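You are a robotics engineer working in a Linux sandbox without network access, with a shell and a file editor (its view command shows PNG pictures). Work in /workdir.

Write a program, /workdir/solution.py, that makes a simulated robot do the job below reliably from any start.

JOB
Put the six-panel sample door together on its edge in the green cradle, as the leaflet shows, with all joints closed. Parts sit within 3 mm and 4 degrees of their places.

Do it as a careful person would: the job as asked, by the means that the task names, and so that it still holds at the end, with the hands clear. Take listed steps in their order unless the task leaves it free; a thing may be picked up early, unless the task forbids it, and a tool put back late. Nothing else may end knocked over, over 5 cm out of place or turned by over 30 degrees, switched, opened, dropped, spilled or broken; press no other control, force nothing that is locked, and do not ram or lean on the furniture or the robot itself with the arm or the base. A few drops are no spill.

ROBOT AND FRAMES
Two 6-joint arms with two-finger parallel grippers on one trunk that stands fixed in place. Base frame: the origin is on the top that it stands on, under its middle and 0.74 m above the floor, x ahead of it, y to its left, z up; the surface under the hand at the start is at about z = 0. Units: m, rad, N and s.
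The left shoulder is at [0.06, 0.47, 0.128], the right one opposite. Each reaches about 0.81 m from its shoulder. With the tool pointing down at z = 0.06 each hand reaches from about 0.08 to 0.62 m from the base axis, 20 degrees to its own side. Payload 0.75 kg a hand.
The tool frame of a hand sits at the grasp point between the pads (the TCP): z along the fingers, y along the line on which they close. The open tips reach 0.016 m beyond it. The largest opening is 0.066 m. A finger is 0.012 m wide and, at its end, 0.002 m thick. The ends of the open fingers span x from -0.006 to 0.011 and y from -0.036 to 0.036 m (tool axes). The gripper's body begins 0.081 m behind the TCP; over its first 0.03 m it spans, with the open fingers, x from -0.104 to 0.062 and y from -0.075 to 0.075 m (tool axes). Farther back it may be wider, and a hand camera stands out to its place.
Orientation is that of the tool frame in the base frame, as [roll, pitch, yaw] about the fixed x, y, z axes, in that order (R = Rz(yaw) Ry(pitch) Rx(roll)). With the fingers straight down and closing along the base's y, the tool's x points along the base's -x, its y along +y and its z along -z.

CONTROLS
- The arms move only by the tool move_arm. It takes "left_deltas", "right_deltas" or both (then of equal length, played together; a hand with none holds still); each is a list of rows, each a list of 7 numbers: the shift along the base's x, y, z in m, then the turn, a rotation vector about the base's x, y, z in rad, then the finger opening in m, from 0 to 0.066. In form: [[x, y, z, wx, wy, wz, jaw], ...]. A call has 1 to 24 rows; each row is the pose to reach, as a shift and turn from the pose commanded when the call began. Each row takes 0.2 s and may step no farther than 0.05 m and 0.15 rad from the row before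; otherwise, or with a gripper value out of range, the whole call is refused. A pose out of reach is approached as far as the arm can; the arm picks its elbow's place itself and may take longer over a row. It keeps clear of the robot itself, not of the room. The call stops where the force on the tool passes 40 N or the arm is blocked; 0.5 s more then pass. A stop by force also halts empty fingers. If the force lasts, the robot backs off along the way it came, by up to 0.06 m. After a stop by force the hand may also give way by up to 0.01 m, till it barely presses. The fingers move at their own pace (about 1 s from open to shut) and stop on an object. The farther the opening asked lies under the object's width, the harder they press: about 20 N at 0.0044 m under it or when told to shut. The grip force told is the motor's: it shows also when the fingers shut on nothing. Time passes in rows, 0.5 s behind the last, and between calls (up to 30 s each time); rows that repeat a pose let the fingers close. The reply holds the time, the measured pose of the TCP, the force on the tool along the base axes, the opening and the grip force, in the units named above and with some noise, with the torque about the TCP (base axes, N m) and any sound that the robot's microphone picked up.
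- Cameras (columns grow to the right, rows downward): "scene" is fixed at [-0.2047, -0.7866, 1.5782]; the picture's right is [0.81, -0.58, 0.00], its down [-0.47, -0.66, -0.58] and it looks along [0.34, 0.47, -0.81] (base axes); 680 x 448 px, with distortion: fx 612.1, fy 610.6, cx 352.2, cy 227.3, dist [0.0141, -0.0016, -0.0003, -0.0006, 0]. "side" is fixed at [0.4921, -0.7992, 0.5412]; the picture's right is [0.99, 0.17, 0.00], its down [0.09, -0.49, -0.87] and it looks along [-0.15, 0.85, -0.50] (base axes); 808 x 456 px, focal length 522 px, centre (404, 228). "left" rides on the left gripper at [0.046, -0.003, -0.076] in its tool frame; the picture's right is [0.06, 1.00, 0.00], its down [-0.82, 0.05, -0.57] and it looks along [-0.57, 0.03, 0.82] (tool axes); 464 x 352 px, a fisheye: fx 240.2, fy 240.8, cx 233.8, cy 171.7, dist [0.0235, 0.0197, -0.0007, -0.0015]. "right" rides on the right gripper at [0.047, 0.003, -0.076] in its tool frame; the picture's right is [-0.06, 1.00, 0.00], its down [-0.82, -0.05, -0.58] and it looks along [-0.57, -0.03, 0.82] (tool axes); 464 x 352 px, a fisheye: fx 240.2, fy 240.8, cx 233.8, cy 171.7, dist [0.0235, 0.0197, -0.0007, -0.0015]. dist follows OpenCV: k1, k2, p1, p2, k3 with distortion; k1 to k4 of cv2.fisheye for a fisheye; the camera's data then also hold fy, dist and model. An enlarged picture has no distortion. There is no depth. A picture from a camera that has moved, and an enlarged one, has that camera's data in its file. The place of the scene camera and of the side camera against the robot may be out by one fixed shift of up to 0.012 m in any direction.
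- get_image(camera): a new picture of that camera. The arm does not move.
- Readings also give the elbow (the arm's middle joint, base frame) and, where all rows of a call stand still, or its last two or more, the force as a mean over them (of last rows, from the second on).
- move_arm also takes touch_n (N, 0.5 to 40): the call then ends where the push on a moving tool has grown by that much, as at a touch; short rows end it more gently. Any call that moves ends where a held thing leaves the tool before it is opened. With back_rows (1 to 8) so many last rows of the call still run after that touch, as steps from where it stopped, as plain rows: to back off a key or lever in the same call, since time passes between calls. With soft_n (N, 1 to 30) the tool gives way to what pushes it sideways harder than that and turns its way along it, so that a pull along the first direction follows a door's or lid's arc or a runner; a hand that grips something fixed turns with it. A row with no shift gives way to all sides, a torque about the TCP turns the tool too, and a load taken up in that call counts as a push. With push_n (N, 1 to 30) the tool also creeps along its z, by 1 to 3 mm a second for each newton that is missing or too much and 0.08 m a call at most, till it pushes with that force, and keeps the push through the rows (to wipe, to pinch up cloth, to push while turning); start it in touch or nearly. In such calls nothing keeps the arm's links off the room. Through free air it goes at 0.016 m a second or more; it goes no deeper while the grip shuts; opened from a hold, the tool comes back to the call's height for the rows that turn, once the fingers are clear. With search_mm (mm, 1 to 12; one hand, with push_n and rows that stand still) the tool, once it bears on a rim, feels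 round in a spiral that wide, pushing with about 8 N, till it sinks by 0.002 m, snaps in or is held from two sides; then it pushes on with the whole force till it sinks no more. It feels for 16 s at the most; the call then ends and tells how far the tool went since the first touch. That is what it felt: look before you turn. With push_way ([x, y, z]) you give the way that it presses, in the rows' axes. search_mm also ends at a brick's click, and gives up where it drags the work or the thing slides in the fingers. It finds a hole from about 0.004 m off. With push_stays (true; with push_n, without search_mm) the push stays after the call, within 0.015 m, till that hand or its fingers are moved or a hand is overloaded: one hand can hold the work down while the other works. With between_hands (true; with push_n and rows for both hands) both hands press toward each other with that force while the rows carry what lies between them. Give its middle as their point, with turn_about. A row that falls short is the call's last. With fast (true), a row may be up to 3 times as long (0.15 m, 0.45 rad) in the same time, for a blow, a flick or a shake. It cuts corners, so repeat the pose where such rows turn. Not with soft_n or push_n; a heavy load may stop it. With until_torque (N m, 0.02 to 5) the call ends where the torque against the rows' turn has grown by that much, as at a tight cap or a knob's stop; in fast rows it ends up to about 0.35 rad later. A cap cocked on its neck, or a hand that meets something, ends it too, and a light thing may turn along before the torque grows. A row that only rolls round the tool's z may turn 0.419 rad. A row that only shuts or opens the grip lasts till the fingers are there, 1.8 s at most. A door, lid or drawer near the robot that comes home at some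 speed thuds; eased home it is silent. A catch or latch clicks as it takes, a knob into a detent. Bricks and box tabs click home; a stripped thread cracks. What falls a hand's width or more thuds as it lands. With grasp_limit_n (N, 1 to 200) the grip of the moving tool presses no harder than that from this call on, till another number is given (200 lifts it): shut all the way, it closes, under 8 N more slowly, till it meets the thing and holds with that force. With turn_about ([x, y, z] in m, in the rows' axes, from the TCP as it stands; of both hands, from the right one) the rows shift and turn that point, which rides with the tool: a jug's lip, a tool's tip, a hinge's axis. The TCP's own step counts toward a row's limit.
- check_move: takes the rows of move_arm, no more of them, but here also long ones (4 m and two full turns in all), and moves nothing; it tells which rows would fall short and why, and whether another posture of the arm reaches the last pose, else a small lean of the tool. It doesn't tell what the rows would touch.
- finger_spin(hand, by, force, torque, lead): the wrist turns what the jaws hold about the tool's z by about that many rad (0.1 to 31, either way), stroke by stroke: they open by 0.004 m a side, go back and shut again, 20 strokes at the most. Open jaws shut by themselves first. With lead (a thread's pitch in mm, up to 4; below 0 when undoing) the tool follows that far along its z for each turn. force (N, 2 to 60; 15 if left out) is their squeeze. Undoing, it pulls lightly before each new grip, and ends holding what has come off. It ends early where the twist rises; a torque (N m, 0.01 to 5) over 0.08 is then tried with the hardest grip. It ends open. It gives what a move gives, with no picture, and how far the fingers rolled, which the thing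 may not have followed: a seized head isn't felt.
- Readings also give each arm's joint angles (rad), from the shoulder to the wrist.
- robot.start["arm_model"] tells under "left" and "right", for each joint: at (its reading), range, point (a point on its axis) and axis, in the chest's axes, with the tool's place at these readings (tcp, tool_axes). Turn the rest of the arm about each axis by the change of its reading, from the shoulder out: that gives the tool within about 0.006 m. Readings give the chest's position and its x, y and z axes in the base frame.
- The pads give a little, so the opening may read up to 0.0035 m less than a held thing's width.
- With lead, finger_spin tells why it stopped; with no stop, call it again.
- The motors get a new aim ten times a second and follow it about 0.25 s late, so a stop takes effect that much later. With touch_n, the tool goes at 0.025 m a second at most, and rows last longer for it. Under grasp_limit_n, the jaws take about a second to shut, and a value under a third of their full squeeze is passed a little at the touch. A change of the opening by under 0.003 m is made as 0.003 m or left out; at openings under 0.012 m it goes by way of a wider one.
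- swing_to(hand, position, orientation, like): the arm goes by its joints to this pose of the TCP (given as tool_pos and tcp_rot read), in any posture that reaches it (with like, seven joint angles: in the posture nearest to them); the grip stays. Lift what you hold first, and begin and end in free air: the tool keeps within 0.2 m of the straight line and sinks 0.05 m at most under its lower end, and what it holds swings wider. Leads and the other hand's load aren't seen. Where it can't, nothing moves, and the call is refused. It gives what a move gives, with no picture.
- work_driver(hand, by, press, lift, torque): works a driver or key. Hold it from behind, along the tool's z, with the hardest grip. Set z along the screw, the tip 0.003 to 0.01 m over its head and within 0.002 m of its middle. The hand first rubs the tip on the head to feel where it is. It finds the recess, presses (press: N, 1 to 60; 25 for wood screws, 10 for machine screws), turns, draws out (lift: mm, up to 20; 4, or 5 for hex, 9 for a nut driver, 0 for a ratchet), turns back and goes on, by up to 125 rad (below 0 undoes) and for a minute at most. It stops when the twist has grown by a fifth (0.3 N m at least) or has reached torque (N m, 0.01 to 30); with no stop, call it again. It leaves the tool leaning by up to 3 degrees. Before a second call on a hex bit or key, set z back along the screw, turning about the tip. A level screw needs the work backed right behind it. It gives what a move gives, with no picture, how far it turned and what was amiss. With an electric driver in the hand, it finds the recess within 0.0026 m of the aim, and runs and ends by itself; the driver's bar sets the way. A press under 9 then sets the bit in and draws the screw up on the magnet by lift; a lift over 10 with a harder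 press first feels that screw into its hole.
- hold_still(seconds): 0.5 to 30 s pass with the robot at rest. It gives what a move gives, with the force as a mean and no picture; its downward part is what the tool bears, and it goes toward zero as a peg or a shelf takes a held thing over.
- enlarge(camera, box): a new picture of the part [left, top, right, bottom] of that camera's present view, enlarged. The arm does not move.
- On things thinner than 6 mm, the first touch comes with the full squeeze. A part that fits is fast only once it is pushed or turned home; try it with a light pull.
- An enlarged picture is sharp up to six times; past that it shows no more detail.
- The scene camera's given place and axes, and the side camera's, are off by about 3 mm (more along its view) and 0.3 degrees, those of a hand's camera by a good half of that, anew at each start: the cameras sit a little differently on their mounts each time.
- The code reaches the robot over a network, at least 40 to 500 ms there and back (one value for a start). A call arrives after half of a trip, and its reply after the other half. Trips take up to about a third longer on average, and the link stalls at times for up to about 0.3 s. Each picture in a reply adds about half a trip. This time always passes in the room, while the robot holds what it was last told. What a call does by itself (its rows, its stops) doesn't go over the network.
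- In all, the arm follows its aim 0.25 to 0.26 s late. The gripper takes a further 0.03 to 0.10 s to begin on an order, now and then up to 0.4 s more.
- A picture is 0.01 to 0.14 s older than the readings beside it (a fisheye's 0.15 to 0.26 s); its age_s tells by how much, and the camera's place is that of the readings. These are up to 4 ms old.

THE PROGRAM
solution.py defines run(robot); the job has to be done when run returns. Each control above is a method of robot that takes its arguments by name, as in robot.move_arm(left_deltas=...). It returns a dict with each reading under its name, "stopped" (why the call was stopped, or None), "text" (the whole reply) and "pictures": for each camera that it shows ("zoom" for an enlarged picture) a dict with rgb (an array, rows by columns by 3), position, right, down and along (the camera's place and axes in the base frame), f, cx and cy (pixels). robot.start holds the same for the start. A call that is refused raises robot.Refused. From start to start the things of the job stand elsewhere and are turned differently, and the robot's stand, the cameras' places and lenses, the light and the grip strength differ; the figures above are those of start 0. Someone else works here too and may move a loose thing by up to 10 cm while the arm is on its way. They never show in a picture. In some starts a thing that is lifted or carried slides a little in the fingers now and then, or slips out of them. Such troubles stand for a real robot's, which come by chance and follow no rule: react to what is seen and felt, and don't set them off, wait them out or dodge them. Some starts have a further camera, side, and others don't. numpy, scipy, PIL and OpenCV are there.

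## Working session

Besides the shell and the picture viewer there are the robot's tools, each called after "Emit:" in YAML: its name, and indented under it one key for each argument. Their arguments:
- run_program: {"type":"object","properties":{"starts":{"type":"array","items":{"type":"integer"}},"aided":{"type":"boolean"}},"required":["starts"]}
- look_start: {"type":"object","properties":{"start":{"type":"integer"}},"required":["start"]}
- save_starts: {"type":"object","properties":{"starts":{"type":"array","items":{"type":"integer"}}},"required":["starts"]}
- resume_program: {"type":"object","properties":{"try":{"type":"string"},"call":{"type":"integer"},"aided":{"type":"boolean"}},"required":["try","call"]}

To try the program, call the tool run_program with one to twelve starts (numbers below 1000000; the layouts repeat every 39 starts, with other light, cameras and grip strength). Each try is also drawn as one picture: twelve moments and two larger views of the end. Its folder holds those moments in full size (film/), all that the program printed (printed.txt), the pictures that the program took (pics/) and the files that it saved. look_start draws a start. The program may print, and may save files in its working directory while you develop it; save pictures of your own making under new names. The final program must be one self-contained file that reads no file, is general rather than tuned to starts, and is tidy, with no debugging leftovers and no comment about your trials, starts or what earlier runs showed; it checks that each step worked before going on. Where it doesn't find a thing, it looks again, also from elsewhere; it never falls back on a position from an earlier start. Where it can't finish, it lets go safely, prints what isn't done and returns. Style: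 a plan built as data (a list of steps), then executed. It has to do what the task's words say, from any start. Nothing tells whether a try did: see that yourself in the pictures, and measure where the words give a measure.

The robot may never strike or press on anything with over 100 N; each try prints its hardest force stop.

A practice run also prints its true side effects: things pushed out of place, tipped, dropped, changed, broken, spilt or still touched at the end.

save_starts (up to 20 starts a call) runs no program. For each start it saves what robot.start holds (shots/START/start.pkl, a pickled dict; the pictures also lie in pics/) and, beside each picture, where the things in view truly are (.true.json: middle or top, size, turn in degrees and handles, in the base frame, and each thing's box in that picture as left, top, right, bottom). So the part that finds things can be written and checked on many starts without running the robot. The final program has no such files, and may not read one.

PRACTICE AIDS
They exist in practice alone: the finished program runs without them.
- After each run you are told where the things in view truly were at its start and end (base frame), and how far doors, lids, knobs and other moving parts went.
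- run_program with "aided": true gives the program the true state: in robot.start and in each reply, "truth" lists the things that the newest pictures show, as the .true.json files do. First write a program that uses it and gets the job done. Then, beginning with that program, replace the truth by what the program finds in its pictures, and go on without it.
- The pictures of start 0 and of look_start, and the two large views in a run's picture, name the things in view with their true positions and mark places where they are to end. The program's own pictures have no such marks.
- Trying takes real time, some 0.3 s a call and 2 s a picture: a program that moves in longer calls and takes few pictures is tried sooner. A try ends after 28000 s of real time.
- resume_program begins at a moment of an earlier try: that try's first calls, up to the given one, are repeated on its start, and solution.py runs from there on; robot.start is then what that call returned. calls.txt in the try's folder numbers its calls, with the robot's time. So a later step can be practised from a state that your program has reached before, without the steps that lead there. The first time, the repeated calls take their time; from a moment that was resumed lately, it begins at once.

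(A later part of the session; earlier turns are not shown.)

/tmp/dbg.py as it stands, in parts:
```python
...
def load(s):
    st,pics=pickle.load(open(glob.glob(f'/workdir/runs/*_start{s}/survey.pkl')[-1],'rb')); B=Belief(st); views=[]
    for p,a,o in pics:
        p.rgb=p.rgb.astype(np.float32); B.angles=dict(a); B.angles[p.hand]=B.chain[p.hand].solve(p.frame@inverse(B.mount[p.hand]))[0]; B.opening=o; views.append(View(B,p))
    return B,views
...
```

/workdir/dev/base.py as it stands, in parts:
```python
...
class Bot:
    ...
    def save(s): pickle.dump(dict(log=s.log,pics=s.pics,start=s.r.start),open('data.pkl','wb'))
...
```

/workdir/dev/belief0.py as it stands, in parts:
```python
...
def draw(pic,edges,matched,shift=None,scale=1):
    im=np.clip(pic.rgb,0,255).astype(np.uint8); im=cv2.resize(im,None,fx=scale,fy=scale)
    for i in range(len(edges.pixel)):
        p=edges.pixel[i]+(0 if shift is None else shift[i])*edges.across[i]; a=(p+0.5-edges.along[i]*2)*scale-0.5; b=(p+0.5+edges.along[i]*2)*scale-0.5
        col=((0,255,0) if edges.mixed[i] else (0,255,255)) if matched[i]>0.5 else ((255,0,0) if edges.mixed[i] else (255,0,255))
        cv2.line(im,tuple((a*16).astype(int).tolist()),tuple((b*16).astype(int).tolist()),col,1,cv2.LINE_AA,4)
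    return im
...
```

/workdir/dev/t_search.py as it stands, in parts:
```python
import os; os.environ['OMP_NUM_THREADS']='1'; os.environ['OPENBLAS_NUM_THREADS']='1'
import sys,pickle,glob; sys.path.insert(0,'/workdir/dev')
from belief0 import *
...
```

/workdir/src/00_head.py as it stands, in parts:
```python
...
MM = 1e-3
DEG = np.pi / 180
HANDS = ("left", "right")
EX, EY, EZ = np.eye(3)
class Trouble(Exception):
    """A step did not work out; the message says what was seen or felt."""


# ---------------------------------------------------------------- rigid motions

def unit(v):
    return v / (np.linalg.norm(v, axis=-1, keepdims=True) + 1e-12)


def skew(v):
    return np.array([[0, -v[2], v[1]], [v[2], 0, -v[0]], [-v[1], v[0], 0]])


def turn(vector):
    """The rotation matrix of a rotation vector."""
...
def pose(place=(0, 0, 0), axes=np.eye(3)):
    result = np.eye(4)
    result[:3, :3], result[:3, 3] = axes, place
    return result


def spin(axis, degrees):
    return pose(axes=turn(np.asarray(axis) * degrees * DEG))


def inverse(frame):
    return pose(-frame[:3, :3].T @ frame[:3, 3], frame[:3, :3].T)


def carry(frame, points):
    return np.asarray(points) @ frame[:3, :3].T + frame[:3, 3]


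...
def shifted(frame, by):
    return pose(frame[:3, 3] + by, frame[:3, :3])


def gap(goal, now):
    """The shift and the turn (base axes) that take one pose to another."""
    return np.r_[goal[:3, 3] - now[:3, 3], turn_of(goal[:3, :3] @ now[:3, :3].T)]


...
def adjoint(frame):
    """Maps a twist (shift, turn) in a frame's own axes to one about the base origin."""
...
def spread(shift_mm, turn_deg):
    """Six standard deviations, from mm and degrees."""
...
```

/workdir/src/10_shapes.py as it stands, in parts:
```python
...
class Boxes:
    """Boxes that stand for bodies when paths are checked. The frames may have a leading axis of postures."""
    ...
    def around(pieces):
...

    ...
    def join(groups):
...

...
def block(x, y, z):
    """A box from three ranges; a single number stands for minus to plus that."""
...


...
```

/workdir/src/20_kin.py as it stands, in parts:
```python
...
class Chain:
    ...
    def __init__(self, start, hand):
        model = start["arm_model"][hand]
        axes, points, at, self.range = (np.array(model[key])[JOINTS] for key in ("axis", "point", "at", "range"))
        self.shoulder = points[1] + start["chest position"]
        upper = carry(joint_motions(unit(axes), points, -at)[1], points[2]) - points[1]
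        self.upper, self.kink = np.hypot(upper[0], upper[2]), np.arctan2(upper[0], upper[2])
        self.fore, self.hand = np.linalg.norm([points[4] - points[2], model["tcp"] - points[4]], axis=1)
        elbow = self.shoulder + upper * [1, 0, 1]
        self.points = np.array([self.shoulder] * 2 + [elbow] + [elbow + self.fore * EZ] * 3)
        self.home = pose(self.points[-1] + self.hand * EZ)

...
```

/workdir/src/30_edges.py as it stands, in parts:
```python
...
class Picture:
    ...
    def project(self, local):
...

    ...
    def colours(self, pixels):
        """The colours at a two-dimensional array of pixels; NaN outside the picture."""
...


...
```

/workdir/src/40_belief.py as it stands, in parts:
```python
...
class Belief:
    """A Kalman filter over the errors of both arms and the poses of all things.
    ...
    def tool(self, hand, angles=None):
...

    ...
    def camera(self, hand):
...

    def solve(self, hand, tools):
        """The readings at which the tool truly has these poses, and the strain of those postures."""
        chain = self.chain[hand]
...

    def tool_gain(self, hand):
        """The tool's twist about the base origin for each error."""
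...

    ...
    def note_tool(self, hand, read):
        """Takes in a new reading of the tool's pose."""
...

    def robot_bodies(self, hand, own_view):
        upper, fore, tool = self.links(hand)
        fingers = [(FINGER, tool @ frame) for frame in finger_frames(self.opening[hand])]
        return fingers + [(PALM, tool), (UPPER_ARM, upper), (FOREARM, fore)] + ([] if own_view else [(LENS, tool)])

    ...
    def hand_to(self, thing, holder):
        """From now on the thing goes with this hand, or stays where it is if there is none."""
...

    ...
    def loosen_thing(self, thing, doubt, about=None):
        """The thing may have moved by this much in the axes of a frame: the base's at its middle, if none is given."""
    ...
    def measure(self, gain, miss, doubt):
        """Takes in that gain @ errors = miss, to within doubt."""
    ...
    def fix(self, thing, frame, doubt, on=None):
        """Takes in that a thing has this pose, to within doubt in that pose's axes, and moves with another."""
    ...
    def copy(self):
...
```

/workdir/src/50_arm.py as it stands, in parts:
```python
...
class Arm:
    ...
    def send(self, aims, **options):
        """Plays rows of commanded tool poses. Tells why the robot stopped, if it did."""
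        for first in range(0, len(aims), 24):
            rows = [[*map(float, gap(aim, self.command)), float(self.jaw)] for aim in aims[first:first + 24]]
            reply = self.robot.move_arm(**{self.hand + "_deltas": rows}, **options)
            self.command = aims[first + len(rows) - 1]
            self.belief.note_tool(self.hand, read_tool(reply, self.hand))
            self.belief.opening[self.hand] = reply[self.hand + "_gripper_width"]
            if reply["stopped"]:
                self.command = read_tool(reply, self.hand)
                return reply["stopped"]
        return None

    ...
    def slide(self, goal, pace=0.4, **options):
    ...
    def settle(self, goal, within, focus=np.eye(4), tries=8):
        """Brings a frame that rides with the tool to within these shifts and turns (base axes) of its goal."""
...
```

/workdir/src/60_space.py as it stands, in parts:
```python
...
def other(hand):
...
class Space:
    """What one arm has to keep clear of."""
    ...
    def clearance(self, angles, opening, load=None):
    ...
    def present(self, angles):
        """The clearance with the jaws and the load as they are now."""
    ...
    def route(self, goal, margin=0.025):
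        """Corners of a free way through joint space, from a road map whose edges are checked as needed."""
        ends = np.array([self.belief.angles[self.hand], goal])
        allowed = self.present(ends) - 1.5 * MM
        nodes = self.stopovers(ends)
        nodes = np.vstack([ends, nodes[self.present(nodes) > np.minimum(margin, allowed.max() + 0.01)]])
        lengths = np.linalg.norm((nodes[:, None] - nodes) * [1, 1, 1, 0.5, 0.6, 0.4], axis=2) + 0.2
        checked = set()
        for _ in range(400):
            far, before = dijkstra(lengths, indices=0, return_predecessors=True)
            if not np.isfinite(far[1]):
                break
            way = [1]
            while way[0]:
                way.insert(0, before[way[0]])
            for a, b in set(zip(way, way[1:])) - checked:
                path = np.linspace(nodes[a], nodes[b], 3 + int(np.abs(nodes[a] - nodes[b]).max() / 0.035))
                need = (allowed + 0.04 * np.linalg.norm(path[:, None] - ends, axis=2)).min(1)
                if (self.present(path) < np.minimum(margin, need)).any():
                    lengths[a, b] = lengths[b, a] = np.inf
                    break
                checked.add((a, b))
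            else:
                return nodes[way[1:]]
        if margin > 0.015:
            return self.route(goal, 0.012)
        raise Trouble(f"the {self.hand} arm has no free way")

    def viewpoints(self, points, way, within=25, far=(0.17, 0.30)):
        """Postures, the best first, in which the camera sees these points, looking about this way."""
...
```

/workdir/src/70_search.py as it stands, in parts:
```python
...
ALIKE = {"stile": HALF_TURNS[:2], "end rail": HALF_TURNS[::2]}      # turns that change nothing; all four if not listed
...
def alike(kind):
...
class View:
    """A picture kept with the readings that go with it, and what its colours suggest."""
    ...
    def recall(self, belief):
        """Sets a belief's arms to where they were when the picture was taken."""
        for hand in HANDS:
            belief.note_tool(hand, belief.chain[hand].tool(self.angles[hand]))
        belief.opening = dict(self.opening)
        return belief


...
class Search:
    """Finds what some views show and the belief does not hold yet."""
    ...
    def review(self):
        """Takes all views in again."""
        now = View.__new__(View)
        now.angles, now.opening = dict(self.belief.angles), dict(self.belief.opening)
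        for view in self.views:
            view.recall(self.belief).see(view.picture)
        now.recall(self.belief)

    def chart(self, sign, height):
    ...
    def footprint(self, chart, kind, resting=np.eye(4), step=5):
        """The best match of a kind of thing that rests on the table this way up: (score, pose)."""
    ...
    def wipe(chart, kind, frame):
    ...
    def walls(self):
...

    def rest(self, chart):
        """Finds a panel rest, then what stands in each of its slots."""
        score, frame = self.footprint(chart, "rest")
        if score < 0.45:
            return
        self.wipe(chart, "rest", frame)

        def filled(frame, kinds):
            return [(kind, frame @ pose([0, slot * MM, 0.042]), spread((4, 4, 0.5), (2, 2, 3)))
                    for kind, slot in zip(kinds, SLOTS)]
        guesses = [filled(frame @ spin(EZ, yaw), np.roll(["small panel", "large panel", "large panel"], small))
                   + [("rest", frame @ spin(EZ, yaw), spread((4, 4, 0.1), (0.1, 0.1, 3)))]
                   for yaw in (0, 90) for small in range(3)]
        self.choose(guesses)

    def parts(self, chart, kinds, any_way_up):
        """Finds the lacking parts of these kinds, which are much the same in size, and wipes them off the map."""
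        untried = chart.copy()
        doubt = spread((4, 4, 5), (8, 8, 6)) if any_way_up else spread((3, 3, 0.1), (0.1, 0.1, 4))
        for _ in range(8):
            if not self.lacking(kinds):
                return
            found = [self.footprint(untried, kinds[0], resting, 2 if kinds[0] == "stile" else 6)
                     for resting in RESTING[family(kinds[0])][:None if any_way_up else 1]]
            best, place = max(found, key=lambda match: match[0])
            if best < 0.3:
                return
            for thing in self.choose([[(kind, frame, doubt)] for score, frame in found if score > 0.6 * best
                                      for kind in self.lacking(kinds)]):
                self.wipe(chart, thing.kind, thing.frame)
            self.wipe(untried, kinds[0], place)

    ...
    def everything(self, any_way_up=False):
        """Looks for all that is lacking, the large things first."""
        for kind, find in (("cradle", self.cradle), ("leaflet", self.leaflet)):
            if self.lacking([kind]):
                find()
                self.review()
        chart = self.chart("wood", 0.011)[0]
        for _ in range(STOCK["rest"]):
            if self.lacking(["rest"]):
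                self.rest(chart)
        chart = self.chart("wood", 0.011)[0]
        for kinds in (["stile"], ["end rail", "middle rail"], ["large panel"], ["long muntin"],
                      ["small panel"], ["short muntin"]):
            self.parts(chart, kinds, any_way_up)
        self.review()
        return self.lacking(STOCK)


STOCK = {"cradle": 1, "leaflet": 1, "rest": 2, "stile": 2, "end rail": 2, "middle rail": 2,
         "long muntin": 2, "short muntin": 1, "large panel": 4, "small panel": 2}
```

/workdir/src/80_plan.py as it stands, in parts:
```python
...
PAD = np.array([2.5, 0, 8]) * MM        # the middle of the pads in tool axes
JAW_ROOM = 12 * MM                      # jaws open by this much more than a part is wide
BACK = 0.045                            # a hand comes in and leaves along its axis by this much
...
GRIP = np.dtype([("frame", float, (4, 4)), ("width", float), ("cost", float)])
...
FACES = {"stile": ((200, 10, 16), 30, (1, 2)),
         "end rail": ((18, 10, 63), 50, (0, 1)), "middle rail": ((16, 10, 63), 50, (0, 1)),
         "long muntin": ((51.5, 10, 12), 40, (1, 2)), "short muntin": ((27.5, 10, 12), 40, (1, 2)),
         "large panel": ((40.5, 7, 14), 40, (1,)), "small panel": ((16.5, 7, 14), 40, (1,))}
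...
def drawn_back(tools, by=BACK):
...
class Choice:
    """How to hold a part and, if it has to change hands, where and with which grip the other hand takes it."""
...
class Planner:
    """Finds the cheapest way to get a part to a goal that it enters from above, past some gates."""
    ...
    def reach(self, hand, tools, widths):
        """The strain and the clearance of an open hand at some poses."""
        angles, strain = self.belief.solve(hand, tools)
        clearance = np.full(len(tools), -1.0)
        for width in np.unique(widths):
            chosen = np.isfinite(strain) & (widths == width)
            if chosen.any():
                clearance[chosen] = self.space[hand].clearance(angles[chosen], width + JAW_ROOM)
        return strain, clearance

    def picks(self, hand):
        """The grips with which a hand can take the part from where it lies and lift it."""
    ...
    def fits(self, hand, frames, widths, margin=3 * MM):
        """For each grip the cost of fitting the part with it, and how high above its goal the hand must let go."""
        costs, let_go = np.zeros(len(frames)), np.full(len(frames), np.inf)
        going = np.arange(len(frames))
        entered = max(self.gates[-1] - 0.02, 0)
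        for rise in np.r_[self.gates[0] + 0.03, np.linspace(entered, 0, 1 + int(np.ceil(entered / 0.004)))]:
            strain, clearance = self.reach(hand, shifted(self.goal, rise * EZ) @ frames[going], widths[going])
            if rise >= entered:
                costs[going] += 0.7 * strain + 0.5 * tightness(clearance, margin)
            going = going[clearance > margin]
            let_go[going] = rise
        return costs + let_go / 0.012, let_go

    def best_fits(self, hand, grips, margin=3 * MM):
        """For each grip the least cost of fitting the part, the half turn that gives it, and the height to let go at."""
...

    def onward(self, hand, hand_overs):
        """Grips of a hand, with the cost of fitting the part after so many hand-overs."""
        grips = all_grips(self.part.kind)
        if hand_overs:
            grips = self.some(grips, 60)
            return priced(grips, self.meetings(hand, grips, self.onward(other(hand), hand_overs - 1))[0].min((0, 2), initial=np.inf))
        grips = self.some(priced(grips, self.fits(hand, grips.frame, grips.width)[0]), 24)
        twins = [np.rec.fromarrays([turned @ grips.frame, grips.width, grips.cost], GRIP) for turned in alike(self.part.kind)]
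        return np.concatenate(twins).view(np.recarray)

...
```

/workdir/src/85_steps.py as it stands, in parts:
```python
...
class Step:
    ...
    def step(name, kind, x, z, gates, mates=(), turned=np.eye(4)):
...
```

```bash
cd /workdir; python - <<'E'
p='src/80_plan.py'; s=open(p).read()
s=s.replace('''        """The strain and the clearance of an open hand at some poses."""''','''        """The strain and the clearance of a hand at some poses, be it open or shut on the part."""''')
s=s.replace('''                clearance[chosen] = self.space[hand].clearance(angles[chosen], width + JAW_ROOM)''','''                clearance[chosen] = np.minimum(*[self.space[hand].clearance(angles[chosen], width + room)
                                                 for room in (0, JAW_ROOM)])''')
s=s.replace("return costs + let_go / 0.012, let_go","return costs + let_go / 0.02 + (let_go / 0.025) ** 2, let_go")
open(p,'w').write(s)
p='src/70_search.py'; s=open(p).read()
s=s.replace('''        now = View.__new__(View)
        now.angles, now.opening = dict(self.belief.angles), dict(self.belief.opening)
        for view in self.views:
            view.recall(self.belief).see(view.picture)
        now.recall(self.belief)
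''','''        angles, opening = dict(self.belief.angles), self.belief.opening
        for view in self.views:
            view.recall(self.belief).see(view.picture)
        self.belief.set_arms(angles, opening)
''')
s=s.replace('''        for hand in HANDS:
            belief.note_tool(hand, belief.chain[hand].tool(self.angles[hand]))
        belief.opening = dict(self.opening)
        return belief
''','''        belief.set_arms(self.angles, self.opening)
        return belief
''')
a=s.index('        chart = self.chart("wood", 0.011)[0]\n        for _ in range(STOCK'); b=s.index('        return self.lacking(STOCK)')
s=s[:a]+'''        if self.lacking(["rest"]):
            self.rests(self.chart("wood", 0.011)[0])
        for group in ([["stile"], ["end rail", "middle rail"]],
                      [["large panel"], ["long muntin"], ["small panel"], ["short muntin"]]):
            if self.lacking(sum(group, [])):
                chart = self.chart("wood", 0.011)[0]
                for kinds in group:
                    self.parts(chart, kinds, any_way_up)
                self.review()
'''+s[b:]
a=s.index('    def rest(self'); b=s.index('    def parts(self')
s=s[:a]+'''    def rests(self, chart):
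        """Finds the panel rests and what stands in each of their slots."""
        def filled(frame, kinds):
            return [(kind, frame @ pose([0, slot * MM, 0.042]), spread((4, 4, 0.3), (2, 0.3, 3)))
                    for kind, slot in zip(kinds, SLOTS)] + [("rest", frame, spread((4, 4, 0.1), (0.1, 0.1, 3)))]

        while self.lacking(["rest"]):
            score, frame = self.footprint(chart, "rest")
            if score < 0.4:
                return
            self.wipe(chart, "rest", frame)
            self.choose([filled(frame @ spin(EZ, yaw), np.roll(["small panel", "large panel", "large panel"], small))
                         for yaw in (0, 90) for small in range(3)])

'''+s[b:]
s=s.replace('''            if best < 0.3:
                return
            for thing''','''            if best < 0.4:
                return
            for thing''')
open(p,'w').write(s)
p='src/40_belief.py'; s=open(p).read()
s=s.replace('''    def robot_bodies(self''','''    def set_arms(self, angles, opening):
        for hand in HANDS:
            self.note_tool(hand, self.chain[hand].tool(angles[hand]))
        self.opening = dict(opening)

    def robot_bodies(self''')
open(p,'w').write(s)
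E
cat > src/90_job.py <<'E'


# ---------------------------------------------------------------- the work

# Points of the table and the ways to look at them.
SURVEY = {"left": [((0.40, 0.05), (0.5, -0.6)), ((0.36, 0.10), (-0.25, -0.25)), ((0.17, 0.2), (-0.35, -0.3)),
                   ((0.32, 0.36), (-0.3, 0.35)), ((0.30, 0.45), (0.1, 0.5)), ((0.55, 0.45), (0.6, 0.3)),
                   ((0.53, 0.17), (0.6, 0)), ((0.35, 0.3), (0, -0.6))],
          "right": [((0.40, 0), (0.5, 0.6)), ((0.33, -0.08), (-0.3, 0.25)), ((0.27, -0.33), (-0.3, -0.1)),
                    ((0.5, -0.3), (0.6, -0.1)), ((0.53, -0.1), (0.5, 0.1)), ((0.4, -0.28), (0, 0.6))]}
UNSEEN = Boxes.around([block((100, 800), 600, (0, 80)), block((460, 800), 400, (0, 130)),
                       block((520, 800), 400, (0, 270))])       # kept clear of until the table has been seen
DOWNWARD = np.diag([-1.0, 1.0, -1.0])


class Job:
    def __init__(self, robot):
        self.belief = Belief(robot.start)
        self.arms = {hand: Arm(robot, self.belief, hand) for hand in HANDS}
        self.placed = {}
        self.unseen = [UNSEEN]

    @property
    def door(self):
        return next(thing for thing in self.belief.things if thing.kind == "cradle")

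    # -- getting about

    def space(self, hand, **options):
        return Space(self.belief, hand, also=self.unseen, **options)

    def go(self, hand, angles):
        arm = self.arms[hand]
        corners = np.vstack([arm.angles, self.space(hand).route(angles)])
        stopped = arm.follow(np.vstack([np.linspace(a, b, 12)[1:] for a, b in itertools.pairwise(corners)]))
        if stopped:
            raise Trouble(f"the {hand} arm was stopped on its way: {stopped}")

    def park(self, hand):
        """Takes a hand out of the other's way."""
        side = 1 if hand == "left" else -1
        tools = [pose([x, side * y, z], DOWNWARD) for x in (0.36, 0.42) for y in (0.33, 0.39) for z in (0.2, 0.25)]
        angles, strain = self.belief.solve(hand, np.array(tools))
        best = angles[np.argmin(strain - 200 * self.space(hand, other_arm=False).present(angles))]
        if np.abs(best - self.arms[hand].angles).max() > 0.3:
            self.go(hand, best)

    def face(self, hand, points, way, **options):
        """Brings a hand's camera to see some points. Tells whether it could."""
        for angles in self.space(hand).viewpoints(points, way, **options)[:3]:
            try:
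                self.go(hand, angles)
                return True
            except NoWay:
                continue
        return False

    def look(self, hand, points=None):
        return self.belief.see(self.arms[hand].picture(points))

    def outline(self, thing):
        return carry(self.belief.frame(thing), thing.shape.corners)

    # -- finding things

    def views(self, hand, sights):
        found = []
        for point, way in sights:
            if self.face(hand, np.array([[*point, 0]]), [*way, -1], within=8, far=(0.28, 0.36)):
                found.append(View(self.belief, self.arms[hand].picture()))
        self.park(hand)
        return found

    def survey(self):
        """Looks the table over until everything is found."""
        self.park("right")
        for attempt in range(3):
            aside = self.belief.random.normal(0, 0.03 * attempt, 2)
            views = [view for hand in HANDS for view in self.views(hand, [(point + aside, way) for point, way in SURVEY[hand]])]
            search = Search(self.belief, views)
            lacking = search.everything(any_way_up=bool(attempt or self.placed))
            if self.unseen and "cradle" not in lacking:
                search.walls()
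            if not lacking:
                self.unseen = []
                return
        raise Trouble("not found: " + ", ".join(lacking))

    def nearer_hand(self, point):
        return min(HANDS, key=lambda hand: np.linalg.norm(self.belief.chain[hand].shoulder - point))

    def groove_signs(self, part):
        """How striped each of the two sides looks that may have the part's groove."""
        groove, length = (2, 0) if part.kind == "stile" else (0, 2)
        signs = []
        for side in (1, -1):
            middle = side * part.shape.high[groove] * np.eye(3)[groove]
            hand = self.nearer_hand(part.frame[:3, 3])
            if part.kind == "stile":
                middle = middle + 0.11 * EX * np.sign(part.frame[1, 0] * self.belief.chain[hand].shoulder[1])
            patch = middle + np.linspace(-0.025, 0.025, 25)[:, None, None] * np.eye(3)[length] + np.linspace(-7, 7, 29)[:, None] * MM * EY
            points = carry(part.frame, patch).reshape(-1, 3)
            way = unit(-side * part.frame[:3, groove] - EZ)
            if not self.face(hand, points[::61], way, within=12, far=(0.15, 0.22)):
                signs.append(np.nan)
                continue
            self.look(hand)
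            picture = self.arms[hand].picture(points)
            self.belief.see(picture)
            local = carry(inverse(self.belief.camera(hand)) @ part.frame, patch)
            profile = np.log(picture.colours(picture.project(local)).mean((0, 2)))
            signs.append(profile)
        return signs

    # -- taking parts

    def goal(self, step):
        """A step's place, shifted as far as the parts that guide it in stand off theirs."""
        goal = self.door.frame @ step.place
        shifts = [np.zeros(3)] * (not step.mates)
        for mate in (self.placed[name] for name in step.mates):
            meant = self.door.frame @ mate.place
            joint = np.clip(carry(inverse(meant), goal[:3, 3] + step.gates[-1] * EZ), mate.shape.low, mate.shape.high)
            shifts.append(carry(mate.frame, joint) - carry(meant, joint))
        return shifted(goal, np.mean(shifts, axis=0) * [1, 1, 0])

    def planner(self, step, part):
        return Planner(self.belief, part, self.goal(step), step.gates)

    def choose(self, step):
        """The part for a step that is easiest to fit, and how to take it."""
        best, chosen = Choice(np.inf), None
        for part in self.belief.things:
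            if part.kind == step.kind and part.place is None:
                planner = self.planner(step, part)
                for hand in HANDS:
                    choice = planner.choose(hand, planner.picks(hand), best)
                    if choice is not best:
                        best, chosen = choice, part
        if chosen is None:
            raise Trouble(f"no {step.kind} lies so that it can be taken and fitted")
        return chosen, best

    def grasp(self, hand, part, grip):
        """Closes in on a part by sight and shuts the jaws on it."""
        arm, belief = self.arms[hand], self.belief

        def target(back):
            return drawn_back(belief.frame(part) @ grip.frame, back)

        arm.set_jaw(WIDE)
        self.go(hand, belief.solve(hand, target(BACK + 0.02))[0])
        belief.loosen_thing(part, spread((1.5, 1.5, 0.1), (0.1, 0.1, 1)))
        if self.look(hand).get(part, 1) < 0.45:
            raise Lost(part)
        arm.set_jaw(grip.width + JAW_ROOM)
        arm.slide(target(0.028), 0.6)
        self.look(hand)
        for back, within in ((0.022, 1.5), (0, 1.2)):
            arm.slide(target(back))
            arm.settle(target(back), spread(within, 1.2), pose(PAD), tries=4)
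        arm.set_jaw(0)
        if abs(arm.opening - grip.width + 1.5 * MM) > 3 * MM:
            raise Trouble(f"the jaws shut to {arm.opening / MM:.0f} mm on a {part.kind} of {grip.width / MM:.0f} mm")

    def note_held(self, hand, part):
        """The part now goes with this hand, square between its pads."""
        belief = self.belief
        belief.hand_to(part, hand)
        pads = belief.tool(hand) @ pose(PAD)
        belief.loosen_thing(part, spread((0.8, 2, 0.8), (3, 1.5, 3)), pads)
        held = inverse(pose(PAD)) @ part.frame
        normal = max(np.r_[held[:3, :3].T, -held[:3, :3].T], key=lambda axis: axis[1])
        lean = np.cross(normal, EY)
        gain = adjoint(inverse(pads)) @ (belief.gain(part) - belief.tool_gain(hand))
        belief.measure(gain[[1, 3, 5]], np.array([-held[:3, 3] @ normal, lean[0], lean[2]]), spread(0.5, 1)[[1, 3, 5]])

    def pick(self, part, choice):
        hand, arm = choice.hand, self.arms[choice.hand]
        self.park(other(hand))
        self.grasp(hand, part, choice.grip)
        self.note_held(hand, part)
        if arm.slide(shifted(arm.tool, BACK * EZ), 0.4, free=False):
            raise Lost(part)
        self.check_held(part)

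    def check_held(self, part):
        hand = part.holder
        self.belief.loosen_thing(part, spread((1, 0.2, 1), (0.3, 2, 0.3)), self.belief.tool(hand) @ pose(PAD))
        if self.arms[hand].opening < 3 * MM:
            raise Lost(part)
        self.look(hand)

    def let_go(self, hand, width, way):
        arm = self.arms[hand]
        arm.set_jaw(width + JAW_ROOM)
        arm.slide(shifted(arm.tool, way), 0.4, free=False)

    def hand_over(self, part, choice):
        giver, taker = part.holder, other(part.holder)
        self.park(taker)
        self.go(giver, self.belief.solve(giver, choice.meeting @ inverse(part.frame))[0])
        self.check_held(part)
        self.grasp(taker, part, choice.next_grip)
        self.note_held(taker, part)
        self.let_go(giver, choice.grip.width, -BACK * self.arms[giver].tool[:3, 2])
        self.check_held(part)
        self.park(giver)

    @staticmethod
    def present_grip(part):
        frame = inverse(part.frame)
        return np.array([(frame, 2 * FACES[part.kind][0][np.abs(frame[:3, 1]).argmax()] * MM, 0)], GRIP).view(np.recarray)

    def bring_to_hand(self, step, part):
        """Hands the part over until it is held so that it can be fitted."""
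        for _ in range(4):
            choice = self.planner(step, part).choose(part.holder, self.present_grip(part), Choice(np.inf), 1.5 * MM)
            if choice.hand is None:
                break
            if choice.meeting is None:
                return
            self.hand_over(part, choice)
        raise Trouble(f"the {step.name} is not held so that it can be fitted")

    # -- fitting parts

    def fit(self, step, part):
        hand, arm, belief = part.holder, self.arms[part.holder], self.belief
        grip = self.present_grip(part)
        _, (turned,), (let_go,) = self.planner(step, part).best_fits(hand, grip, 1.5 * MM)
        low = np.abs(carry(step.place @ pose(axes=turned[:3, :3]), part.shape.corners) - step.place[:3, 3]).max(0)
        within = np.r_[0.6, 0.6, 1.5, np.minimum(0.8 / np.array([low[2], low[0], low[0]]), 15)] * MM

        def tool_at(rise):
            return shifted(self.goal(step), rise * EZ) @ turned @ inverse(part.frame)

        def height():
            return belief.frame(part)[2, 3] - self.goal(step)[2, 3]

        def joint(rise):
            return carry(shifted(self.goal(step), rise * EZ), part.shape.corners)

        def observe():
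            self.look(other(hand), np.vstack([joint(step.gates[-1] - 0.03), self.outline(part)]))
            self.look(hand)

        self.park(other(hand))
        self.go(hand, belief.solve(hand, tool_at(step.gates[0] + 0.03))[0])
        self.check_held(part)
        inward = -np.sign(belief.chain[other(hand)].shoulder[1])
        self.face(other(hand), joint(step.gates[-1]), self.door.frame[:3, 1] + [0, 0.4 * inward, -0.5], far=(0.2, 0.34))
        observe()
        arm.slide(tool_at(step.gates[0] + 0.01))
        for gate in step.gates:
            for attempt in range(5):
                observe()
                focus = inverse(tool_at(0)) @ pose(self.goal(step)[:3, 3] - low[2] * EZ)
                arm.settle(tool_at(gate + 0.004), within, focus)
                wiggle = [shifted(tool_at(gate + 0.004 - 0.0015 * i), 0.5 * MM * attempt * (i > 2) * np.array([np.cos(2 * i), np.sin(2 * i), 0]))
                          for i in range(1, 10)]
                arm.follow(belief.solve(hand, np.array(wiggle))[0], 0.1, free=False)
                self.check_held(part)
                observe()
                if height() < gate - 0.005:
                    break
                arm.slide(tool_at(gate + 0.008), 0.3, free=False)
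            else:
                raise Trouble(f"the {step.name} does not go in")
        arm.slide(tool_at(let_go), 0.2, free=False)
        if let_go == 0:
            arm.slide(tool_at(-0.004), 0.2, free=False)
        self.check_held(part)
        observe()
        belief.hand_to(part, None)
        part.place = step.place @ turned
        self.placed[step.name] = part
        self.let_go(hand, grip.width[0], (max(step.gates[-1] - let_go, 0) * 0 + BACK) * EZ)
        self.note_placed(part)
        self.look(other(hand), self.outline(part))
        self.look(hand)

    def note_placed(self, part):
        belief, meant = self.belief, self.door.frame @ part.place
        belief.loosen_thing(part, spread(200, 30))
        part.frame = meant
        belief.fix(part, meant, spread((0.7, 0.5, 2), (0.7, 0.7, 0.5)), belief.gain(self.door))

    def carry_out(self, step):
        part, choice = self.choose(step)
        self.pick(part, choice)
        self.bring_to_hand(step, part)
        self.fit(step, part)
E
python - <<'E'
p='/workdir/src/00_head.py'; s=open(p).read()
s=s.replace('''was seen or felt."""
''','''was seen or felt."""


class NoWay(Trouble):
    """An arm cannot get to a posture without coming too near to something."""


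class Lost(Trouble):
    """A part is not where it was believed to be."""

    def __init__(self, part):
        super().__init__(f"a {part.kind} is not where it was")
        self.part = part
''')
open(p,'w').write(s)
p='/workdir/src/60_space.py'; s=open(p).read()
s=s.replace('raise Trouble(f"the {self.hand} arm has no free way")','raise NoWay(f"the {self.hand} arm has no free way")')
open(p,'w').write(s)
E
cat > dev/wrap.py <<'E'
# dev harness: logs to files, overlays, checkpoints
import os; os.environ['OMP_NUM_THREADS']='1'; os.environ['OPENBLAS_NUM_THREADS']='1'
import sys,time,pickle,traceback,glob; sys.path.insert(0,'/workdir/dev')
from belief0 import *
cv2.setNumThreads(1)
class D: n=0; clock=0; job=None; truth=None; f=None; depth=0; reply=None; pics=True; t0=time.time()
def log(*a):
    if D.f is None: D.f=open('log.txt','w')
    print(f'{D.n:4d} {D.clock:6.1f} '+' '*D.depth+' '.join(str(x) for x in a),file=D.f,flush=True)
def r1(v,k=1): return '['+' '.join(f'{x:.{k}f}' for x in np.ravel(v))+']'
def six(e): return r1(np.asarray(e)/spread(1,1))
class R:
    def __init__(s,robot,start=None): s.r=robot; s.start=start or robot.start; s.Refused=robot.Refused
    def __getattr__(s,k):
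        def f(**kw):
            o=getattr(s.r,k)(**kw); D.n+=1; D.clock=o.get('clock',D.clock)
            if o.get('truth'): D.truth=o['truth']
            if k=='move_arm':
                D.reply=o; h='left' if 'left_deltas' in kw else 'right'
                t=[l for l in o['text'].splitlines() if 'sound' in l.lower() or 'short' in l.lower() or 'heard' in l.lower()]
                if o['stopped'] or t: log('!!',h,o['stopped'],t,'F',r1(o[h+'_contact_force']))
            return o
        return f
def short(a):
    if isinstance(a,Step): return a.name
    if isinstance(a,Thing): return a.kind
    if isinstance(a,str): return a
    if isinstance(a,Choice): return f'cost {a.cost:.1f} {a.hand} w{a.grip.width*1e3:.0f} at {r1(carry(a.grip.frame,PAD)*1e3,0)} z{r1(a.grip.frame[:3,2],2)}'+('' if a.meeting is None else f' meet {r1(a.meeting[:3,3]*1e3,0)} next w{a.next_grip.width*1e3:.0f} at {r1(carry(a.next_grip.frame,PAD)*1e3,0)} z{r1(a.next_grip.frame[:3,2],2)}')
    return ''
def traced(cls,name):
    f=getattr(cls,name)
    def g(s,*a,**k):
        log(name,*[short(x) for x in a]); D.depth+=1
        try: return f(s,*a,**k)
        except Trouble as e: log('TROUBLE in',name,e); raise
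        finally: D.depth-=1
    setattr(cls,name,g)
def state(B):
    out=[]; st=getattr(D,'step',None)
    for t in B.things:
        if t.holder or (st and D.job.placed.get(st.name) is t):
            cr=D.job.door.frame; s=''
            if st and st.kind==t.kind:
                F=inverse(cr)@B.frame(t); G=inverse(cr)@D.job.goal(st)
                e=min((gap(F,G@S) for S in alike(t.kind)),key=lambda e:np.linalg.norm(e[3:]))
                if np.linalg.norm(e[3:])<.3:
                    J=adjoint(inverse(pose(B.frame(t)[:3,3],cr[:3,:3])))@(B.gain(t)-B.gain(D.job.door))
                    s='off '+six(e)+' sd '+six(np.sqrt(np.diag(J@B.cov@J.T)))
            out.append(s)
    return ' '.join(out)
_see=Belief.see
def see(B,pic):
    if D.job is None or B is not D.job.belief or getattr(D,'quiet',0): return _see(B,pic)
    keep={}; _fit=B.fit
    def fit(p,w): keep['f']=_fit(p,w); return keep['f']
    B.fit=fit; held={t:t.frame.copy() for t in B.things if t.holder}; tool=B.tool(pic.hand)
    try: sup=_see(B,pic)
    finally: del B.fit
    f=keep.get('f')
    if D.pics:
        os.makedirs('ov',exist_ok=True); im=draw(pic,f.edges,f.matched) if f else np.clip(pic.rgb,0,255).astype(np.uint8)
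        cv2.putText(im,f'{D.n} {pic.hand[0]}',(4,16),0,.55,(255,255,0),1,cv2.LINE_AA); Image.fromarray(im).save(f'ov/{D.n:04d}.jpg',quality=88)
    log('see',pic.hand[0],' '.join(f"{'*' if t.holder else ''}{t.kind.replace(' ','')[:6]}:{v*10:.0f}" for t,v in sup.items() if t.holder or v<.6),
        'dT',r1(np.array([np.linalg.norm(x) for x in gap(B.tool(pic.hand),tool).reshape(2,3)])/[MM,DEG]),*['slip '+six(gap(t.frame@pose(carry(inverse(F),PAD)),F@pose(carry(inverse(F),PAD)))) for t,F in held.items()],state(B))
    return sup
Belief.see=see
_review=Search.review
def review(s):
    D.quiet=1
    try: _review(s)
    finally: D.quiet=0
Search.review=review
_settle=Arm.settle
def settle_(s,goal,within,focus=np.eye(4),**k):
    n=D.n; e0=gap(s.tool@focus,goal@focus); r=_settle(s,goal,within,focus,**k); log('settle',D.n-n,f'{r:.1f}',six(e0),'->',six(gap(s.tool@focus,goal@focus))); return r
Arm.settle=settle_
_jaw=Arm.set_jaw
def set_jaw(s,o):
    r=_jaw(s,o); log('jaw',s.hand[0],f'{o*1e3:.0f} -> {s.opening*1e3:.1f} F {D.reply[s.hand+"_finger_force"]}'); return r
Arm.set_jaw=set_jaw
_follow=Arm.follow
def follow(s,path,pace=1.0,free=True,**k):
    r=_follow(s,path,pace,free,**k)
    if not free: log('push',s.hand[0],'lag',six(gap(s.chain.tool(s.angles),s.chain.tool(path[-1]))),'F',r1(D.reply[s.hand+'_contact_force']),state(s.belief))
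    return r
Arm.follow=follow
for n in('survey','pick','hand_over','fit','press','grasp','relocate','find_groove','verify','give_up','nudge_in'):
    if hasattr(Job,n): traced(Job,n)
def checkpoint(job,tag):
    rs={h:a.robot for h,a in job.arms.items()}
    for a in job.arms.values(): a.robot=None
    os.makedirs('ck',exist_ok=True); sh=[(t,t.shape) for t in job.belief.things]
    for t,_ in sh: t.shape=None
    pickle.dump((job,D.n),open(f'ck/{tag}.pkl','wb'))
    for t,s in sh: t.shape=s
    for h,a in job.arms.items(): a.robot=rs[h]
    log('CHECKPOINT',tag)
def restore(path,robot=None):
    job,n=pickle.load(open(path,'rb'))
    for t in job.belief.things: t.shape=SHAPES[t.kind]
    if robot is not None:
        for a in job.arms.values(): a.robot=robot
        D.n=n; D.job=job
    return job
def begin(robot):
    """a new job, or the checkpoint that fits a resumed try"""
    r=R(robot)
    if 'arm_model' in robot.start and robot.start.get('clock',0)<1:
        D.job=Job(r); return D.job,None
    path=open('/workdir/dev/resume.txt').read().strip(); return restore(path,r),os.path.basename(path)[:-4]
E
cat > solution.py <<'E'
import sys; sys.path.insert(0,'/workdir/dev')
from wrap import *
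def run(robot):
    job,tag=begin(robot); k=0
    try:
        if tag is None:
            job.survey(); sig=[]
            for t in job.belief.things:
                if t.kind=='stile' and t.frame[0,2]<0: job.belief.loosen_thing(t,spread((1,1,.1),(.1,.1,.5))); t.frame=t.frame@spin(EY,180)
                if t.kind=='end rail' and t.frame[1,0]>0: job.belief.loosen_thing(t,spread((1,1,.1),(.1,.1,.5))); t.frame=t.frame@spin(EZ,180)
                if t.kind in ALIKE:
                    h=job.nearer_hand(t.frame[:3,3]); job.park(other(h)); sig.append((t.kind,job.groove_signs(t)))
            pickle.dump(sig,open('sig.pkl','wb'))
        else: k=int(tag)
        for i in range(k,5):
            checkpoint(job,i); D.step=PLAN[i]; log('STEP',i,PLAN[i].name); job.carry_out(PLAN[i])
        checkpoint(job,i+1)
    except Exception as e:
        log(traceback.format_exc()); print('ERR',repr(e)[:200])
    print('calls',D.n,'real',round(time.time()-D.t0))
E
(python dev/t_search.py "[0,22,18]" > /tmp/a.txt 2>&1 &  python dev/t_search.py "[15,3,27]" > /tmp/b.txt 2>&1; wait); cat /tmp/a.txt /tmp/b.txt | sed 's/leaf.*gauge/gauge/' | cut -c1-500
```

```text
0 14 [] [783. 626.] gauge 0.3-1.1j -0.70 worst [2.2 2.9 1.5 2.4 1.8 2.2] BAD []
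22 13 [] [780. 623.] gauge 5.3+3.6j 0.53 worst [2.9 2.2 1.9 1.3 0.6 1.1] BAD [('long muntin', [-0.7, -3.5, -0.0, 0.0, -0.0, 0.5])]
18 13 ['short muntin'] [789. 665.] gauge -4.3+3.0j -0.06 worst [0.2 1.8 0.2 0.2 0.1 1.1] BAD [('stile', [1.0, -3.8, -0.0, -0.0, 0.1, 0.5]), ('stile', [0.2, -4.1, -0.0, 0.0, -0.0, 0.5]), ('end rail', [-0.8, -4.5, -0.1, 0.0, 0.0, -0.1]), ('middle rail', [-1.0, -4.4, -0.0, 0.0, -0.1, 0.4]), ('middle rail', [-0.6, -4.2, -0.0, -0.0, 0.1, 0.1]), ('end rail', [-0.0, -6.7, -0.0, -0.0, 0.0, 0.7]), ('long muntin', [-1.2, -3.5, -0.1, 0.0, -0.1, -0.0]), 'short muntin missing', ('long muntin', [-1.9, -4.1, -
15 15 [] [783. 629.] gauge 3.1+1.8j -0.07 worst [1.8 1.9 2.2 2.2 0.9 1.6] BAD []
3 13 [] [789. 572.] gauge 1.9+3.9j 1.02 worst [1.1 1.9 2.  2.  1.1 0.6] BAD []
27 12 [] [795. 572.] gauge -4.6+3.9j 0.73 worst [2.3 2.7 0.9 3.8 0.7 1.2] BAD [('large panel', [3.2, 7.3, 0.4, -3.2, -0.4, 0.8])]
```

Emit:
run_program:
  starts: [3,0]

```text
start 3: the program ran to its end; ended at 204 s after 150 calls; force stops 1, the hardest at 45 N; side effects: none; picture: runs/011_start3/film.png
truly, at the start (base frame, m): door stile middle [0.211, -0.036, 0.01], turned -78.0 degrees; door stile middle [0.325, -0.052, 0.01], turned -87.0 degrees; end rail middle [0.241, 0.217, 0.01], turned -101.0 degrees; middle rail middle [0.268, 0.365, 0.01], turned -98.0 degrees; middle rail middle [0.359, 0.293, 0.01], turned -93.0 degrees; end rail middle [0.302, 0.459, 0.01], turned -85.0 degrees; long muntin middle [0.443, 0.458, 0.012], turned 80.0 degrees; short muntin middle [0.566, 0.466, 0.012], turned 89.0 degrees; long muntin middle [0.542, 0.291, 0.012], turned -91.0 degrees; large door panel middle [0.324, -0.396, 0.042], turned -121.0 degrees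; small door panel middle [0.241, -0.347, 0.042], turned -121.0 degrees; large door panel middle [0.283, -0.372, 0.042], turned -121.0 degrees; large door panel middle [0.477, -0.351, 0.042], turned -76.0 degrees; small door panel middle [0.523, -0.339, 0.042], turned -76.0 degrees; large door panel middle [0.43, -0.362, 0.042], turned -76.0 degrees; panel rest middle [0.283, -0.372, 0.01], turned -121.0 degrees
truly, at the end (base frame, m): door stile middle [0.211, -0.036, 0.01], turned -78.0 degrees; door stile middle [0.403, -0.03, 0.028], turned -90.0 degrees; end rail middle [0.403, 0.151, 0.107], turned -88.0 degrees; middle rail middle [0.268, 0.365, 0.01], turned -98.0 degrees; middle rail middle [0.31, 0.3, 0.01], turned -99.0 degrees; end rail middle [0.302, 0.459, 0.01], turned -85.0 degrees; long muntin middle [0.443, 0.458, 0.012], turned 80.0 degrees; short muntin middle [0.566, 0.466, 0.012], turned 89.0 degrees; long muntin middle [0.542, 0.291, 0.012], turned -91.0 degrees; large door panel middle [0.324, -0.396, 0.042], turned -121.0 degrees; small door panel middle [0.241, -0.347, 0.042], turned -121.0 degrees; large door panel middle [0.283, -0.372, 0.042], turned -121.0 degrees; large door panel middle [0.477, -0.351, 0.042], turned -76.0 degrees; small door panel middle [0.523, -0.339, 0.042], turned -76.0 degrees; large door panel middle [0.43, -0.362, 0.042], turned -76.0 degrees; panel rest middle [0.283, -0.372, 0.01], turned -121.0 degrees
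ERR Trouble('the jaws shut to 0 mm on a middle rail of 32 mm')
calls 150 real 185

start 0: the program ran to its end; ended at 364 s after 283 calls; force stops 0; side effects: none; picture: runs/011_start0/film.png
truly, at the start (base frame, m): door stile middle [0.21, 0.015, 0.01], turned -96.0 degrees; door stile middle [0.308, 0.023, 0.01], turned -95.0 degrees; end rail middle [0.329, 0.29, 0.01], turned -93.0 degrees; middle rail middle [0.405, 0.41, 0.01], turned -96.0 degrees; middle rail middle [0.209, 0.345, 0.01], turned -89.0 degrees; end rail middle [0.252, 0.512, 0.01], turned -109.0 degrees; long muntin middle [0.66, 0.423, 0.012], turned 118.0 degrees; short muntin middle [0.495, 0.569, 0.012], turned 85.0 degrees; long muntin middle [0.521, -0.039, 0.012], turned -99.0 degrees; large door panel middle [0.276, -0.302, 0.042], turned -88.0 degrees; small door panel middle [0.181, -0.306, 0.042], turned -88.0 degrees; large door panel middle [0.228, -0.304, 0.042], turned -88.0 degrees; large door panel middle [0.519, -0.332, 0.042], turned -90.0 degrees; small door panel middle [0.567, -0.333, 0.042], turned -90.0 degrees; large door panel middle [0.471, -0.332, 0.042], turned -90.0 degrees; panel rest middle [0.228, -0.304, 0.01], turned -88.0 degrees
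truly, at the end (base frame, m): door stile middle [0.21, 0.015, 0.01], turned -96.0 degrees; door stile middle [0.403, 0.019, 0.028], turned -90.0 degrees; end rail middle [0.403, 0.201, 0.107], turned -89.0 degrees; middle rail middle [0.399, 0.03, 0.109], turned -90.0 degrees; middle rail middle [0.403, -0.025, 0.107], turned -90.0 degrees; end rail middle [0.404, -0.162, 0.107], turned 90.0 degrees; long muntin middle [0.66, 0.423, 0.012], turned 118.0 degrees; short muntin middle [0.495, 0.569, 0.012], turned 85.0 degrees; long muntin middle [0.521, -0.039, 0.012], turned -99.0 degrees; large door panel middle [0.276, -0.302, 0.042], turned -88.0 degrees; small door panel middle [0.181, -0.306, 0.042], turned -88.0 degrees; large door panel middle [0.228, -0.304, 0.042], turned -88.0 degrees; large door panel middle [0.519, -0.332, 0.042], turned -90.0 degrees; small door panel middle [0.567, -0.333, 0.042], turned -90.0 degrees; large door panel middle [0.471, -0.332, 0.042], turned -90.0 degrees; panel rest middle [0.228, -0.304, 0.01], turned -88.0 degrees
calls 283 real 327
```

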